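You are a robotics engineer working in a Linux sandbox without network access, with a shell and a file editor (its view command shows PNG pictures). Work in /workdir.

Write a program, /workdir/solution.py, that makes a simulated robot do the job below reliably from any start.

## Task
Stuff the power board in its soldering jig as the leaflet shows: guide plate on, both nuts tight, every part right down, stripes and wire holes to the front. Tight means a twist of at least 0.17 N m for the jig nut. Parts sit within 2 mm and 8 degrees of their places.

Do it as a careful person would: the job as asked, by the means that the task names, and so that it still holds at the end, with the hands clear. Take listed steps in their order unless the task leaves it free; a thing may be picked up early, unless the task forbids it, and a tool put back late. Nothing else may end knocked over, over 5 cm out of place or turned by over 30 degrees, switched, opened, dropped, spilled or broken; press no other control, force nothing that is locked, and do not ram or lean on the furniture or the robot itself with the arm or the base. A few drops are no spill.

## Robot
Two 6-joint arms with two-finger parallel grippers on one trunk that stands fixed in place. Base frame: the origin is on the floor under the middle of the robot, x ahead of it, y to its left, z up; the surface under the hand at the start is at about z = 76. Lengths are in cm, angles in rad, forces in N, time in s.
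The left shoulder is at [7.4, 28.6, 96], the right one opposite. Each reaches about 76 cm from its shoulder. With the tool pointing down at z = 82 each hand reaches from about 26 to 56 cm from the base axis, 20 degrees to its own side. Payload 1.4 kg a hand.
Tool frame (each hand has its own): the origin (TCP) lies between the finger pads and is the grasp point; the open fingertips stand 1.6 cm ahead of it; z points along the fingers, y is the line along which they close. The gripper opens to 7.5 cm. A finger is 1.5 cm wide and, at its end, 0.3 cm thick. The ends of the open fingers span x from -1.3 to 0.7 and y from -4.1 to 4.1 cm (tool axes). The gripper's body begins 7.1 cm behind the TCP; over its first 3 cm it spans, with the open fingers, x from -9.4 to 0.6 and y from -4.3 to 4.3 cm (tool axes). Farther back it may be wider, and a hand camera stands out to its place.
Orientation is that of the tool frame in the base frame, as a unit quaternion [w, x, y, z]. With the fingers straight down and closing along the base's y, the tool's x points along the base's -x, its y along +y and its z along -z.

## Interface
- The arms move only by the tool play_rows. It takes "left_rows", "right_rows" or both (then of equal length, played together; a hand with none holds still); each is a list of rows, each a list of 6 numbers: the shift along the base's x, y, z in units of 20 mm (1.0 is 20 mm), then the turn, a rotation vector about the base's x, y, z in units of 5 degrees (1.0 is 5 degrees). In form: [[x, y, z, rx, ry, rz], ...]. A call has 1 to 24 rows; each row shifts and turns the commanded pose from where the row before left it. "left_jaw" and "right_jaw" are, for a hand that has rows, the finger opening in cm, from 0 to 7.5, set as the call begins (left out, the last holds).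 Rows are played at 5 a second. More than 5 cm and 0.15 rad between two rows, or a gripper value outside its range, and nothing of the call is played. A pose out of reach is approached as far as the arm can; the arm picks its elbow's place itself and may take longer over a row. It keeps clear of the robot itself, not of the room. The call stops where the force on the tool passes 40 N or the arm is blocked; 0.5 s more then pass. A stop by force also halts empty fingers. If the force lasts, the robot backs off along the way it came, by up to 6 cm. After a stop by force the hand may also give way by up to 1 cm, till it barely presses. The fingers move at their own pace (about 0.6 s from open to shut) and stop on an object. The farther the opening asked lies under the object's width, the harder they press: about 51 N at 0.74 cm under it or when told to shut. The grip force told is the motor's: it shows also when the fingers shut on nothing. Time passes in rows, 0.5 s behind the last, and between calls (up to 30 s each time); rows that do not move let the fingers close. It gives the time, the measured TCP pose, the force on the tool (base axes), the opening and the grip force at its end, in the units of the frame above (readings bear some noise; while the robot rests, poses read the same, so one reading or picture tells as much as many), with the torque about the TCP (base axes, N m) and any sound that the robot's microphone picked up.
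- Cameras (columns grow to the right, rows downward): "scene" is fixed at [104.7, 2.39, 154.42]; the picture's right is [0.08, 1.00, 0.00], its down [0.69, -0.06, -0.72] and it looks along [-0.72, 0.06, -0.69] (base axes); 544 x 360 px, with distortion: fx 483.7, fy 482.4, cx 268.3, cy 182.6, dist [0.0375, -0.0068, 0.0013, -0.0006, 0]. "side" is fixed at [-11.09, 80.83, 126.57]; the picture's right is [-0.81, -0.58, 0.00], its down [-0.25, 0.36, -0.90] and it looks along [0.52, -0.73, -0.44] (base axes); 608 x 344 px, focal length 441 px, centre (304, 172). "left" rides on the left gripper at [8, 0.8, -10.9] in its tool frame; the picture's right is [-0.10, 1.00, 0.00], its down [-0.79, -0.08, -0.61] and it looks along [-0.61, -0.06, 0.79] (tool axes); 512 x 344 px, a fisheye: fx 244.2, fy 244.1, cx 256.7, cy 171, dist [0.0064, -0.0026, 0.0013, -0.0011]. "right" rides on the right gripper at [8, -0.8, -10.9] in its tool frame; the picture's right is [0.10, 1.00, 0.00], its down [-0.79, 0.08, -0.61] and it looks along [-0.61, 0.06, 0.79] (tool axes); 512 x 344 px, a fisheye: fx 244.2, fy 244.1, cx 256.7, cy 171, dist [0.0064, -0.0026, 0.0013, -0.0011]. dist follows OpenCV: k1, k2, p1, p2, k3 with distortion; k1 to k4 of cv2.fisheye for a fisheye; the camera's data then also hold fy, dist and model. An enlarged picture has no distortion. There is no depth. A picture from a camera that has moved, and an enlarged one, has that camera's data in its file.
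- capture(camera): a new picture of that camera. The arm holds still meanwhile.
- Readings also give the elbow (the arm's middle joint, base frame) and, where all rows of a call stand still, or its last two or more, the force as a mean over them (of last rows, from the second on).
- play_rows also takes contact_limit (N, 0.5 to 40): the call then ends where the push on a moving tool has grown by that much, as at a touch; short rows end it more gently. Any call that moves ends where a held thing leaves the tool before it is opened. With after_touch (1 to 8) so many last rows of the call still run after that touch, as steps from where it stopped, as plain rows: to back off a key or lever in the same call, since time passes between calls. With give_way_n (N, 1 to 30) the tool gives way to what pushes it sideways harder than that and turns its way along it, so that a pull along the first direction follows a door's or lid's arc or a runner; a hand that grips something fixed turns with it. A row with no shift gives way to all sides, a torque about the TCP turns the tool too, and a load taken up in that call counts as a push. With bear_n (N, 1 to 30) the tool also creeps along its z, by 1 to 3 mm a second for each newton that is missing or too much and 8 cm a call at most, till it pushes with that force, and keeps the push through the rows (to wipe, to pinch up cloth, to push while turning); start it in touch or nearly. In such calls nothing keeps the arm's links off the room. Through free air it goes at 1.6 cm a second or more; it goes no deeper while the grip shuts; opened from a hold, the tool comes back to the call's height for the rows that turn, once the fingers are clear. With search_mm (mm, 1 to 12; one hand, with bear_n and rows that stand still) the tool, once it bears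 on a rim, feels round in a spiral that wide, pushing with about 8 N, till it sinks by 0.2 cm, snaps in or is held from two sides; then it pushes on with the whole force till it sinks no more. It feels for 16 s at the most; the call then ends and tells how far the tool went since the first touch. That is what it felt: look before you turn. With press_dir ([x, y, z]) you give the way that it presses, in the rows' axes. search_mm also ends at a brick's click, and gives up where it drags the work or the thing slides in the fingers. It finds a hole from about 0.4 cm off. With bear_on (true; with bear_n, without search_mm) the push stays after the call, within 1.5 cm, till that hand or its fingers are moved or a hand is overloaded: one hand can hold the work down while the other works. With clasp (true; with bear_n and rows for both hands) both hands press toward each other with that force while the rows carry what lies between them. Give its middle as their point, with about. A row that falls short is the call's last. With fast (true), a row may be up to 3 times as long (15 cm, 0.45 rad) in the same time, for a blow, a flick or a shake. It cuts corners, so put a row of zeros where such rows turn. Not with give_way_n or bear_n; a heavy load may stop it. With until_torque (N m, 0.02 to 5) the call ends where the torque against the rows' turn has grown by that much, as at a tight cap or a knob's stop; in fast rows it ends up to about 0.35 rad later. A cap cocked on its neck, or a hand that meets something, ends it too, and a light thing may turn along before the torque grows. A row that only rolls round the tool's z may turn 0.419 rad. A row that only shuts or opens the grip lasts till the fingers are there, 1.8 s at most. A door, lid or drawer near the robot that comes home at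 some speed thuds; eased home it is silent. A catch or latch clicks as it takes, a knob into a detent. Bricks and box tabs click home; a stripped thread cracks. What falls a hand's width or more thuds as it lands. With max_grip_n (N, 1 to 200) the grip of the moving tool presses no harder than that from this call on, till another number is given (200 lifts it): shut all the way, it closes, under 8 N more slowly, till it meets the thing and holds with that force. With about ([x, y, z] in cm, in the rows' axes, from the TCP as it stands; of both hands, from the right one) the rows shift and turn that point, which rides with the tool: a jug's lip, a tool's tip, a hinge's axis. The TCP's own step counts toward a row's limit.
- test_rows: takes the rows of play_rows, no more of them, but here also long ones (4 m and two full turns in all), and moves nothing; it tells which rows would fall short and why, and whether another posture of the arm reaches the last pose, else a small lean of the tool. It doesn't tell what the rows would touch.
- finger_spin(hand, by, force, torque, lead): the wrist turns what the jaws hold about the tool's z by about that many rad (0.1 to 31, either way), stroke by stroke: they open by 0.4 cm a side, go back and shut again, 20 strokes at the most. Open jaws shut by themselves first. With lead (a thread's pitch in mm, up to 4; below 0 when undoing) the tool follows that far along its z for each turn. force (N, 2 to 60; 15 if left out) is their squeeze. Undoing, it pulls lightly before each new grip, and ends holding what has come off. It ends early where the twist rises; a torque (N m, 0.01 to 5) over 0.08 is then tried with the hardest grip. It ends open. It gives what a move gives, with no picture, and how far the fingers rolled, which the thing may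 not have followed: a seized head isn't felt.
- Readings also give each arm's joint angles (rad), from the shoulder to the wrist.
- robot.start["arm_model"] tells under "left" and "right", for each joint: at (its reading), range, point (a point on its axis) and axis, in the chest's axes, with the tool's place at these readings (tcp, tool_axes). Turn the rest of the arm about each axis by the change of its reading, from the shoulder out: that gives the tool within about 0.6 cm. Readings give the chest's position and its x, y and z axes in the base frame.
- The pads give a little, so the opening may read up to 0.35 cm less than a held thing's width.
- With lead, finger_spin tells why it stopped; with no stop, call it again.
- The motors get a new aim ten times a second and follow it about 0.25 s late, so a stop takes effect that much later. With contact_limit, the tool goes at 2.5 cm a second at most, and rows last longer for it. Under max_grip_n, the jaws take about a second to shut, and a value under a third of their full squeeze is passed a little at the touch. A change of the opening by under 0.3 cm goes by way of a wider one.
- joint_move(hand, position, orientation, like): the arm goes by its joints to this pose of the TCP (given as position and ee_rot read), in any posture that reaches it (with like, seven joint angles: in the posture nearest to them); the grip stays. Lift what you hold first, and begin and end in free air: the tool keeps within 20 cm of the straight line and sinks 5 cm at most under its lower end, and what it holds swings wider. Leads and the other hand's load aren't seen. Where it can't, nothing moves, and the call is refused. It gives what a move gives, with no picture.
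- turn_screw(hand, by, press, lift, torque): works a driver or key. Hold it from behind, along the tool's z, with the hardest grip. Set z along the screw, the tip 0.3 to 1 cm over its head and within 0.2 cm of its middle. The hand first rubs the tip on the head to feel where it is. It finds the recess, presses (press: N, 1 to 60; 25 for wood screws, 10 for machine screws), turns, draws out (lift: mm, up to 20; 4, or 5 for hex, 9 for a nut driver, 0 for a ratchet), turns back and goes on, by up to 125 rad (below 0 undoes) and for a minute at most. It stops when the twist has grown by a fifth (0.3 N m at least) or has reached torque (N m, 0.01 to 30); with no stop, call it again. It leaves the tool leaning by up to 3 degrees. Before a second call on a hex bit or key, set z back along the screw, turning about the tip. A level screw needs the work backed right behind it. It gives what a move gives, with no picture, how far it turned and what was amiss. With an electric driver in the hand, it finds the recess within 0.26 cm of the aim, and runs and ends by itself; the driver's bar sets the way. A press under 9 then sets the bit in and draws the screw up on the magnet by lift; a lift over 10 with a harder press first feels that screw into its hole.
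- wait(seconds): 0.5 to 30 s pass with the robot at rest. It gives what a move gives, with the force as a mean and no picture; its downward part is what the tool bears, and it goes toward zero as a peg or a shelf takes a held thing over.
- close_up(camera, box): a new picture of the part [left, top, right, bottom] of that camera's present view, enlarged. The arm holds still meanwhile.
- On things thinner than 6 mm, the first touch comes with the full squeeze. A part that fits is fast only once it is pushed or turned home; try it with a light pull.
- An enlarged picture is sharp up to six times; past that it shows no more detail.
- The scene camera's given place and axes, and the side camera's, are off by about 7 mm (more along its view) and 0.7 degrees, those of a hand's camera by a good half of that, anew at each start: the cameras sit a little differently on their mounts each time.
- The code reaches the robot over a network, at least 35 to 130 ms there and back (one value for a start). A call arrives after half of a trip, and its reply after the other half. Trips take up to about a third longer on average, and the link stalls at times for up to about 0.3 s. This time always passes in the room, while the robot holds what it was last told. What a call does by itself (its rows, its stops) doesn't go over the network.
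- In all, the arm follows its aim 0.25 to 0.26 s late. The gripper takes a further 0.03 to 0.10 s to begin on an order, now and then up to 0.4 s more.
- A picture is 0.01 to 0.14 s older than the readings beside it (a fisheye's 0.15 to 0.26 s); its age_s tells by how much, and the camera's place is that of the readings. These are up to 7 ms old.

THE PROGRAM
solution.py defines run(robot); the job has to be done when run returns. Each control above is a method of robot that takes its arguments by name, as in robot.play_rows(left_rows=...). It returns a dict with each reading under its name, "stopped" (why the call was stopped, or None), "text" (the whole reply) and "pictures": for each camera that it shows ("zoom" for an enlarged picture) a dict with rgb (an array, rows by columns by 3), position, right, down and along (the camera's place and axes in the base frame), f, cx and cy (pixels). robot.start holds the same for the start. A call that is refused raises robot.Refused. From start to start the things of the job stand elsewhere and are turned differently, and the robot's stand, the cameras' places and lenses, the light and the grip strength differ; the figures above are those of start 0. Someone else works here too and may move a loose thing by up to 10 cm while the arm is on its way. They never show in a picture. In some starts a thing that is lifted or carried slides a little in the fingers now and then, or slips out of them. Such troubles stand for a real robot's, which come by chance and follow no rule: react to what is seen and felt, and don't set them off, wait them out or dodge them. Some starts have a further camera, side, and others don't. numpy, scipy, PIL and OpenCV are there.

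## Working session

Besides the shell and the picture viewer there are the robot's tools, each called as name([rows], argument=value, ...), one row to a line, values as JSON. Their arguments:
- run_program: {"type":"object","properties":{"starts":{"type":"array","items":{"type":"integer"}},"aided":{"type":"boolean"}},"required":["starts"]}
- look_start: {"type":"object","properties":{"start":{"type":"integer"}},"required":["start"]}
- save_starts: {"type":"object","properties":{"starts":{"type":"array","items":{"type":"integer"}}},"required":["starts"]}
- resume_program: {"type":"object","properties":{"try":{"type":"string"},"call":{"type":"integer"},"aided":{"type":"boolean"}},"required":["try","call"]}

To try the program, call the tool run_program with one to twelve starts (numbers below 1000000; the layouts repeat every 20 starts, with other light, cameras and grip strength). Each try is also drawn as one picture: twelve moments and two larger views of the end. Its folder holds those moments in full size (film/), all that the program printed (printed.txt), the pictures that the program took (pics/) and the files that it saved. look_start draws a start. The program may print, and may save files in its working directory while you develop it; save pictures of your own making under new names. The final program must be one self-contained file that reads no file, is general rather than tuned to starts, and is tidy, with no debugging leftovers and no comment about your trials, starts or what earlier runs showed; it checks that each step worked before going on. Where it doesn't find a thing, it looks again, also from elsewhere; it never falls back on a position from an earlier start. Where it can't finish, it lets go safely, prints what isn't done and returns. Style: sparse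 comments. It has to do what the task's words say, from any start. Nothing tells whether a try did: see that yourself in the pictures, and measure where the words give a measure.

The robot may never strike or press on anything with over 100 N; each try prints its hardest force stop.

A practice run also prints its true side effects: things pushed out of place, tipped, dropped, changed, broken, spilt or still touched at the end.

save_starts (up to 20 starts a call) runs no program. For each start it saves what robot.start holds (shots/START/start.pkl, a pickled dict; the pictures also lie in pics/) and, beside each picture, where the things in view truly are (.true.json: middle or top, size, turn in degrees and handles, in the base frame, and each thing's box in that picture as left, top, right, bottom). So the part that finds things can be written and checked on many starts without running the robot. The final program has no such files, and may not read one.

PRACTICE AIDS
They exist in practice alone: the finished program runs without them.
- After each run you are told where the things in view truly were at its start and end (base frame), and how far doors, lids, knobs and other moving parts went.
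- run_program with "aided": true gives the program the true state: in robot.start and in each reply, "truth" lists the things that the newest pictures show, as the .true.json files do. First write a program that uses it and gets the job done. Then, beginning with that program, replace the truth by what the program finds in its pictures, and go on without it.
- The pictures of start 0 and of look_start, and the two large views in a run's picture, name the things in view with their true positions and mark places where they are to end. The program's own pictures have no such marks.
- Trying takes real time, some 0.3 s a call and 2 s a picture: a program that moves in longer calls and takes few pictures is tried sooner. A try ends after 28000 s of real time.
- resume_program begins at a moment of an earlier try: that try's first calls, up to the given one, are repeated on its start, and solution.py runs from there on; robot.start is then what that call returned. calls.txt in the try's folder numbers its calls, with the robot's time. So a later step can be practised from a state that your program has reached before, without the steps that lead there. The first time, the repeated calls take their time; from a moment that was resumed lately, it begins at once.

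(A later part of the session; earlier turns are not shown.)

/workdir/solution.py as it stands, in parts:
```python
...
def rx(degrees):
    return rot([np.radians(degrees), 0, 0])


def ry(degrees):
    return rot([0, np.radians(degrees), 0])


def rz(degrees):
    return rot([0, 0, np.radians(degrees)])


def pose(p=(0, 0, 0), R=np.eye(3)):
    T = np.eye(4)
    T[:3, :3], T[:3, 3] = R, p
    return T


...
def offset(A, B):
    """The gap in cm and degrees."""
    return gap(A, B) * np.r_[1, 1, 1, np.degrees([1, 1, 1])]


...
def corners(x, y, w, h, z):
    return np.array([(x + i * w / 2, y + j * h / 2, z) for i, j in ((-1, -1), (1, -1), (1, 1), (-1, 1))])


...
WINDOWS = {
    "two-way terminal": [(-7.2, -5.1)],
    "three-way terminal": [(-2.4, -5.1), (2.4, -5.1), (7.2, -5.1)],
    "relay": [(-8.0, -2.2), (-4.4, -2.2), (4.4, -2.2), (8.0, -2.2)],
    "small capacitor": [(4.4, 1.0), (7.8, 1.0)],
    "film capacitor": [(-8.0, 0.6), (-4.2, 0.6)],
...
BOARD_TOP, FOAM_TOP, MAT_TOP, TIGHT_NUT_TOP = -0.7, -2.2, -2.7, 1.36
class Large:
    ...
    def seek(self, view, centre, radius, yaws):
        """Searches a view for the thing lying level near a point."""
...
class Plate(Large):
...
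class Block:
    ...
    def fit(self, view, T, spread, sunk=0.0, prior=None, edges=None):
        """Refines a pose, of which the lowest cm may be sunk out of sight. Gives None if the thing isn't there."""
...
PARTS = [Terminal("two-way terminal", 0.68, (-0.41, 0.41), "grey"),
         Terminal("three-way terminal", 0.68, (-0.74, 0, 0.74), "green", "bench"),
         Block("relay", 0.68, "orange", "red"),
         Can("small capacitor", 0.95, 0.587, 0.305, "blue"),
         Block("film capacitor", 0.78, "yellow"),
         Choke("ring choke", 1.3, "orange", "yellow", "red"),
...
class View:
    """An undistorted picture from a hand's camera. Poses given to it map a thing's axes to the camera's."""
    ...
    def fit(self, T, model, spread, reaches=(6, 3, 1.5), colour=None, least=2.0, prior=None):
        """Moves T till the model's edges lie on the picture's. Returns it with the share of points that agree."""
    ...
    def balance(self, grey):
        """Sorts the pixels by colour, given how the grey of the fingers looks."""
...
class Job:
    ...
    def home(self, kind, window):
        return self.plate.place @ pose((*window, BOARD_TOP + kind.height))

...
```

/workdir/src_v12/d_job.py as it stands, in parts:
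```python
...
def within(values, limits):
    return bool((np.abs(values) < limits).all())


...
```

View /workdir/v/a.png

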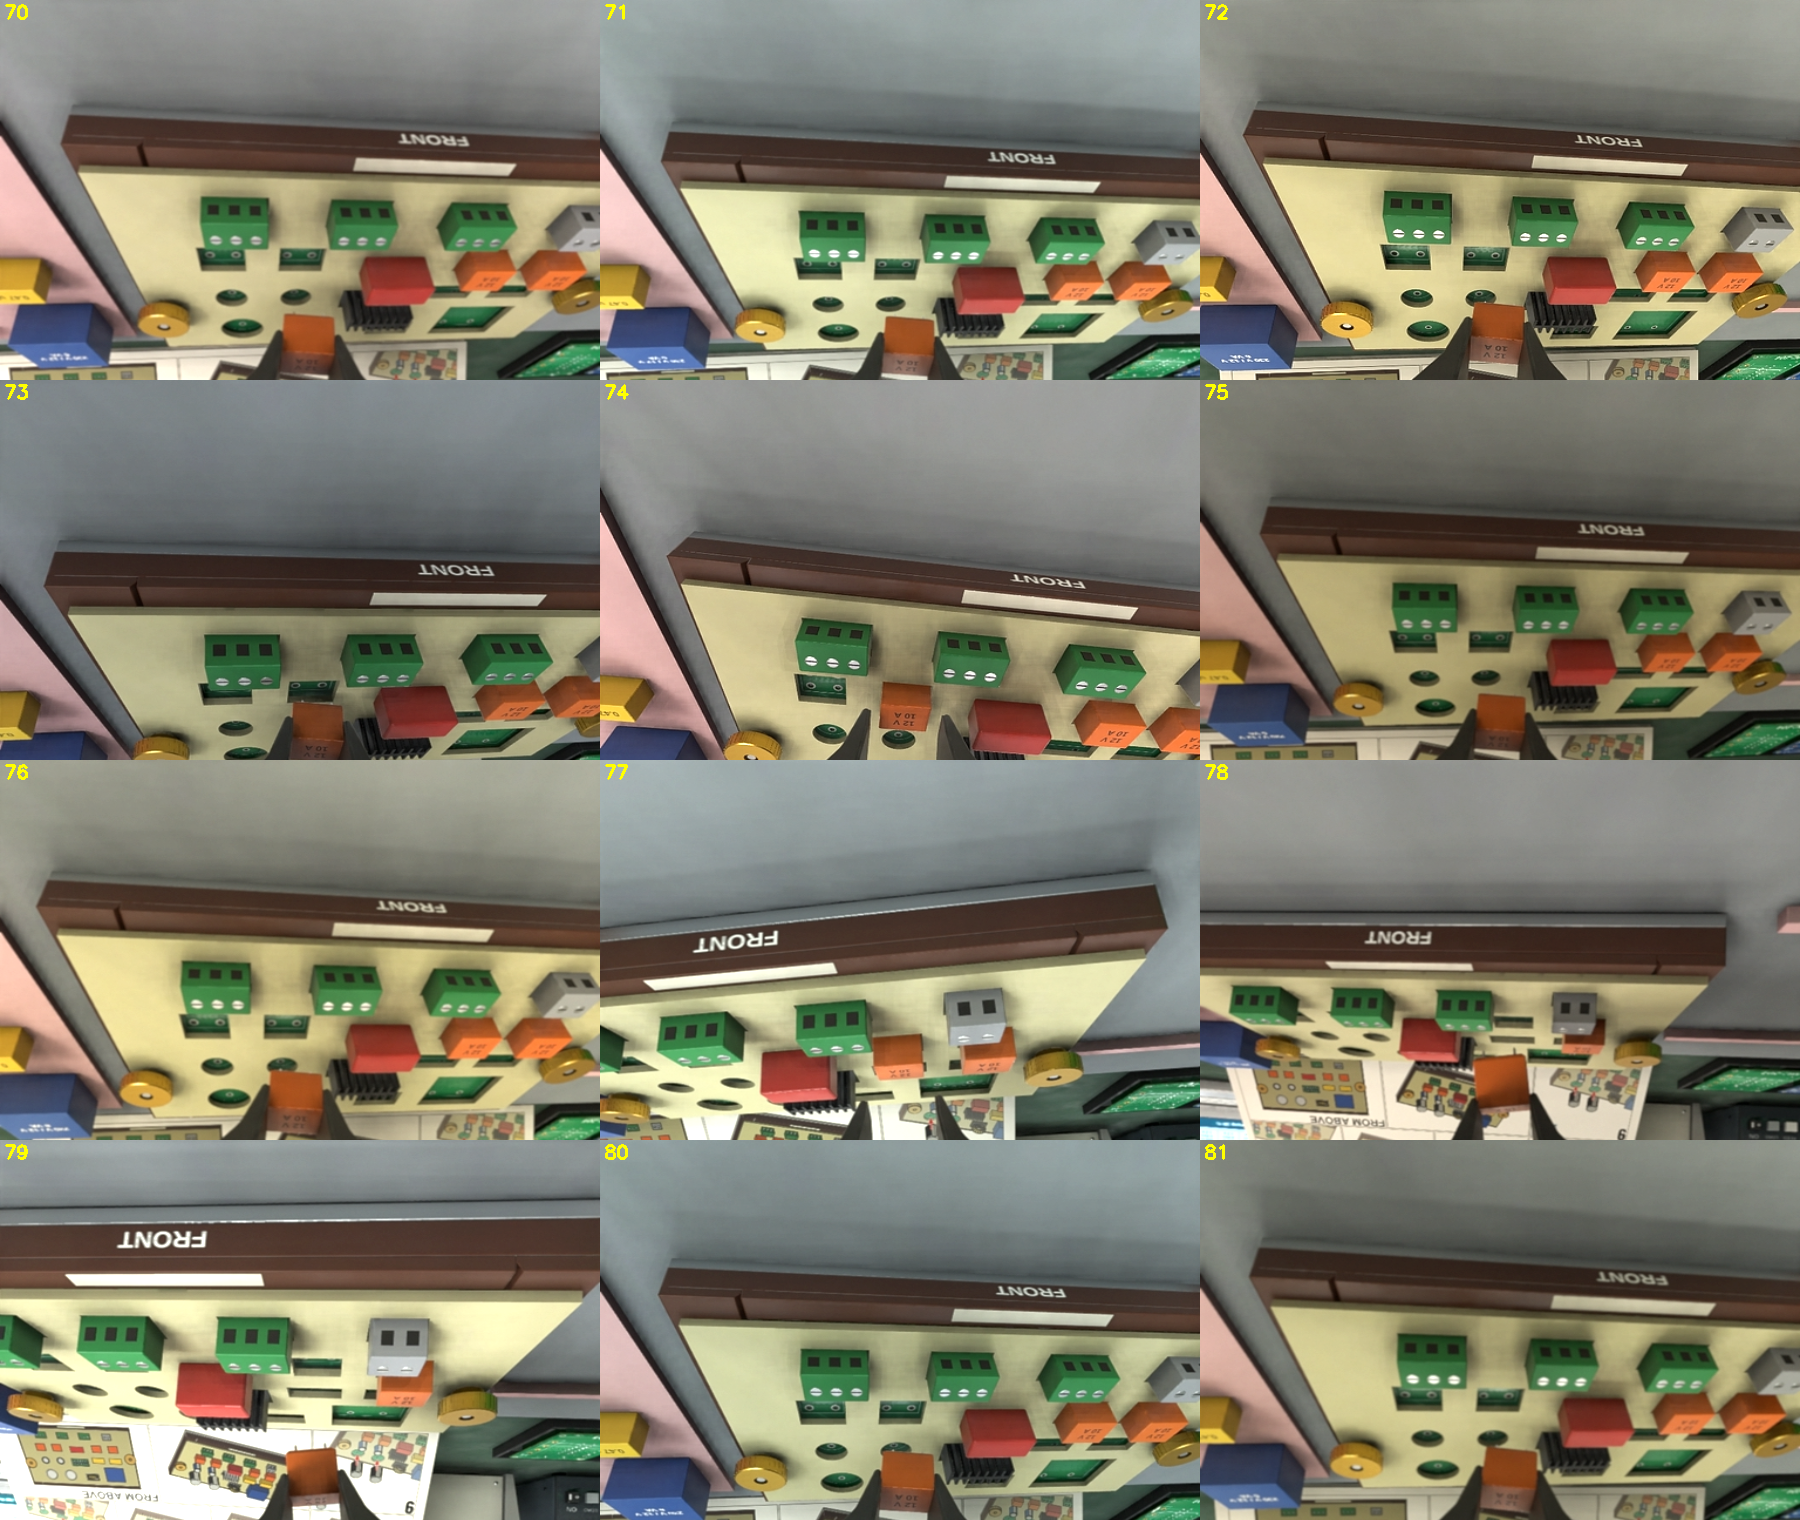

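```bash
cd /workdir; cat > q6.py <<'E'
import sys,glob,re,json,pickle
from solution import *
def load(f):
    j=json.load(open(f[:-4]+'.json')); j['rgb']=cv2.imread(f)[...,::-1].copy(); v=View(j)
    v.world=inv(pose(j['position'],np.array([j['right'],j['down'],j['along']]).T)); 
    u,_,w=np.linalg.svd(v.world[:3,:3]); v.world[:3,:3]=u@w
    h=v.smooth[-60:-25]; px=h[:,100:420].reshape(-1,3); px=px[px.sum(1)<np.percentile(px.sum(1),45)]
    v.balance(np.median(px,0)); return v
def prep(f,blocks):
    v=load(f); P=Plate(); P.blocks+=blocks; T=pose((46.4,10,80.8),rz(-90))
    seen=P.seek(v,T[:3,3],5,-90+np.arange(-12,13,3))
    if seen is None: return None
    v.world=seen; return v,P
def hide(v,P,T):
    eye=inv(v.world)[:3,3]; limit=norm(T[:2,3]-eye[:2])-1
    for x,y,w,h,top in P.blocks:
        if norm(np.array([x,y])-eye[:2])<limit: v.hide(v.world,np.vstack([corners(x,y,w,h,0),corners(x,y,w,h,top)]),2)
ORDER=[(k,w) for k in PARTS for w in WINDOWS[k.name]]
def blocks(n): return [(*w,k.length,k.width,BOARD_TOP+k.height) for k,w in ORDER[:n]]
if __name__=='__main__':
    np.set_printoptions(precision=2,suppress=True)
    for n in (747,749,767,769):
        v,P=prep(f'runs/037_start78/pics/{n}_zoom.png',blocks(5)); k,w=ORDER[5]; home=pose((*w,BOARD_TOP+k.height)); hide(v,P,home)
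        print(n); foot=np.array([0,0,-k.height])
        for z,pitch,roll in ((0,0,0),(0.35,0,0),(0.7,0,0),(0.3,-10,0),(0.3,10,0),(0.3,0,-8),(0.3,0,8),(0.4,20,0),(0.4,-20,0)):
            give=0.04 if pitch or roll else 0.002
            g=v.world@home@pose(foot+(0,0,z),rx(pitch)@ry(roll))@pose(-foot)
            s=k.fit(v,g,(0.1,0.1,0.15,give,give,k.yaw_spread),1.0)
            print('  ',z,pitch,roll,v.points,round(v.share,2),None if s is None else offset(home,inv(v.world)@s))
E
time python q6.py
```

```text
747
   0 0 0 30 0.54 None
   0.35 0 0 38 0.68 [ 0.09 -0.17  0.22 -0.03 -0.01 -1.68]
   0.7 0 0 34 0.59 None
   0.3 -10 0 45 0.78 [  0.09   0.37   0.32 -22.69   2.23   4.16]
   0.3 10 0 43 0.78 [ 0.07 -0.47  0.29  4.01 -0.91 -1.67]
   0.3 0 -8 28 0.49 None
   0.3 0 8 38 0.68 [ 0.07 -0.08  0.19 -2.06  1.51  3.86]
   0.4 20 0 42 0.78 [ 0.05 -0.78  0.28 15.05 -1.08 -1.42]
   0.4 -20 0 51 0.88 [  0.05   0.68   0.19 -23.43   3.62   8.16]
749
   0 0 0 37 0.65 None
   0.35 0 0 34 0.59 None
   0.7 0 0 30 0.52 None
   0.3 -10 0 34 0.59 None
   0.3 10 0 42 0.74 [ 0.06 -0.45  0.38  9.69  0.03 -0.06]
   0.3 0 -8 36 0.62 None
   0.3 0 8 41 0.71 [ 0.09 -0.08  0.24  3.04  2.57  3.68]
   0.4 20 0 44 0.77 [ 0.05 -0.79  0.44 23.16  0.35  1.27]
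   0.4 -20 0 55 0.95 [  0.03   0.7    0.28 -30.85   3.25  11.14]
767
   0 0 0 37 0.66 [ 0.05 -0.05  0.17 -0.03 -0.    4.58]
   0.35 0 0 35 0.62 None
   0.7 0 0 36 0.62 None
   0.3 -10 0 46 0.79 [  0.09   0.37   0.34 -21.56   3.61   6.05]
   0.3 10 0 42 0.76 [ 0.07 -0.5   0.3   3.92 -1.01 -1.74]
   0.3 0 -8 30 0.53 None
   0.3 0 8 32 0.57 None
   0.4 20 0 41 0.76 [ 0.05 -0.79  0.29 15.03 -0.82 -1.33]
   0.4 -20 0 50 0.86 [  0.08   0.68   0.2  -23.07   3.63   5.79]
769
   0 0 0 42 0.72 [ 0.06 -0.09  0.25  0.02 -0.    3.15]
   0.35 0 0 42 0.72 [ 0.05 -0.14  0.28  0.02  0.    4.38]
   0.7 0 0 29 0.5 None
   0.3 -10 0 34 0.59 None
   0.3 10 0 43 0.75 [ 0.06 -0.44  0.36  8.88 -0.12 -0.21]
   0.3 0 -8 35 0.6 None
   0.3 0 8 42 0.72 [ 0.09 -0.09  0.23  2.14  2.58  3.73]
   0.4 20 0 40 0.71 [ 0.02 -0.85  0.46 21.74  0.5   3.05]
   0.4 -20 0 53 0.91 [  0.07   0.7    0.26 -30.58   2.14   6.9 ]
real	0m0.980s
user	0m1.067s
sys	0m0.072s
```

```bash
cd /workdir; cat > q7.py <<'E'
from q6 import *
from multiprocessing import Pool
H=((0,0,0),(0.35,0,0),(0.7,0,0),(0.3,-10,0),(0.3,10,0),(0.3,0,-8),(0.3,0,8),(0.4,20,0),(0.4,-20,0))
def one(run):
    cv2.setNumThreads(1)
    files=sorted(glob.glob(run+'/pics/*zoom.png'),key=lambda f:int(re.findall(r'(\d+)_zoom',f)[0]))
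    ys=[json.load(open(f[:-4]+'.json'))['position'][1] for f in files]+[-20]
    fin=[f for f,a,b in zip(files,ys,ys[1:]) if a>-3 and b<-3][-16:]
    out=[]
    for n,f in enumerate(fin):
        r=prep(f,blocks(n))
        if r is None: continue
        v,P=r; k,w=ORDER[n]; home=pose((*w,BOARD_TOP+k.height)); hide(v,P,home); foot=np.array([0,0,-k.height]); fits=[]
        for z,pitch,roll in H:
            give=0.04 if pitch or roll else 0.002
            g=v.world@home@pose(foot+(0,0,z),rx(pitch)@ry(roll))@pose(-foot)
            s=k.fit(v,g,(0.1,0.1,0.15,give,give,k.yaw_spread),1.0)
            fits.append((v.points,v.share,None if s is None else offset(home,inv(v.world)@s)))
        out.append((f,n,k.name,fits))
    return out
if __name__=='__main__':
    runs=[r for r in sorted(glob.glob('runs/03[127]_start*')) if not r.endswith(('59','69'))]
    res=sum(Pool(2).map(one,runs),[]); pickle.dump(res,open('q7.pkl','wb')); print(len(runs),len(res))
E
cat > q8.py <<'E'
from q6 import *
import collections
np.set_printoptions(precision=2,suppress=True,linewidth=200)
res=pickle.load(open('q7.pkl','rb')); by=collections.defaultdict(list)
def pick(fits,n): return max(enumerate(fits[:n]),key=lambda e:e[1][0]*(1 if e[0]<3 else .8))[1]
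ok=lambda b:b[2] is not None and within(b[2],(0.25,0.35,0.27,5,5,5))
for f,n,name,fits in res:
    b=pick(fits,7); c=pick(fits,9)
    if ok(b):
        by[(n,name)].append((b[1],b[2][2],max(x[0] for x in fits[3:])/b[0],b[2][1]))
        if not ok(c) or b[1]<0.8 and b[2][2]>0.1 or b[2][2]>0.18: print(f,name,round(b[1],2),b[2],ok(c),round(max(x[0] for x in fits[3:])/b[0],2))
for k,v in sorted(by.items()):
    v=np.array(v); print(k,len(v),'share',np.percentile(v[:,0],[0,10,50]),'z',np.percentile(v[:,1],[50,90,100]),'ratio',np.percentile(v[:,2],[50,90,100]))
E
time OMP_NUM_THREADS=1 OPENBLAS_NUM_THREADS=1 timeout 200 python q7.py; python q8.py
```

```text
34 370
runs/031_start51/pics/550_zoom.png relay 1.0 [-0.06 -0.18  0.2   0.03  0.    0.07] True 0.98
runs/032_start67/pics/567_zoom.png relay 0.93 [-0.01 -0.17  0.2   0.    0.    2.07] True 0.94
runs/032_start68/pics/532_zoom.png three-way terminal 0.98 [ 0.03 -0.08  0.19  0.02 -0.    0.02] True 0.98
runs/037_start78/pics/769_zoom.png relay 0.72 [ 0.06 -0.09  0.25  0.02 -0.    3.15] False 1.26
runs/037_start80/pics/604_zoom.png relay 0.95 [-0.02 -0.19  0.22  0.01  0.    1.4 ] True 1.02
(0, 'two-way terminal') 33 share [0.87 0.89 0.92] z [0.   0.07 0.1 ] ratio [1.01 1.05 1.1 ]
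(1, 'three-way terminal') 30 share [0.94 0.95 0.97] z [0.07 0.09 0.1 ] ratio [1.02 1.04 1.07]
(2, 'three-way terminal') 34 share [0.96 0.98 1.  ] z [0.09 0.13 0.19] ratio [1.   1.02 1.02]
(3, 'three-way terminal') 33 share [0.96 0.98 1.  ] z [0.08 0.11 0.15] ratio [1.   1.   1.03]
(4, 'relay') 32 share [0.78 0.93 0.97] z [0.04 0.11 0.2 ] ratio [1.   1.04 1.24]
(5, 'relay') 13 share [0.72 0.93 0.98] z [0.05 0.09 0.25] ratio [1.   1.11 1.26]
(6, 'relay') 33 share [0.9  0.92 0.95] z [0.1  0.16 0.22] ratio [0.96 1.02 1.04]
(7, 'relay') 33 share [0.93 0.98 1.  ] z [0.09 0.13 0.13] ratio [1.   1.   1.02]
(8, 'small capacitor') 31 share [0.82 0.86 0.88] z [0.09 0.13 0.17] ratio [1.   1.02 1.04]
(9, 'small capacitor') 34 share [0.77 0.82 0.85] z [0.08 0.16 0.17] ratio [1.   1.02 1.04]
(10, 'film capacitor') 19 share [0.95 0.97 1.  ] z [0.04 0.07 0.08] ratio [0.98 1.   1.02]
(11, 'film capacitor') 1 share [0.98 0.98 0.98] z [0.07 0.07 0.07] ratio [1. 1. 1.]
(14, 'large capacitor') 25 share [0.75 0.8  0.89] z [0.07 0.1  0.12] ratio [0.83 0.99 1.05]
(15, 'large capacitor') 18 share [0.8  0.86 0.96] z [0.07 0.11 0.14] ratio [0.86 0.99 1.11]
real	0m44.220s
user	1m10.972s
sys	0m1.929s
```

```bash
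cd /workdir; cmp solution.py runs/037_start81/solution.py && echo same; grep -n "open(\|imread\|imwrite\|pickle\|truth\|^import\|^from" solution.py; grep -n "print(" solution.py
```

```text
same
1:import copy
2:import itertools
4:import cv2
5:import numpy as np
6:from numpy.linalg import inv, norm
7:from scipy.spatial.transform import Rotation
1370:                print("Trying again:", trouble)
1639:                print("A %s feels right down, but the camera doesn't confirm it." % kind.name)
1661:        print("Stopped:", failure)
1665:        print("The hands may not be clear:", failure)
1666:    print("Not done: " + ", ".join(step[0] for step in steps) if steps else "The board is stuffed.")
```

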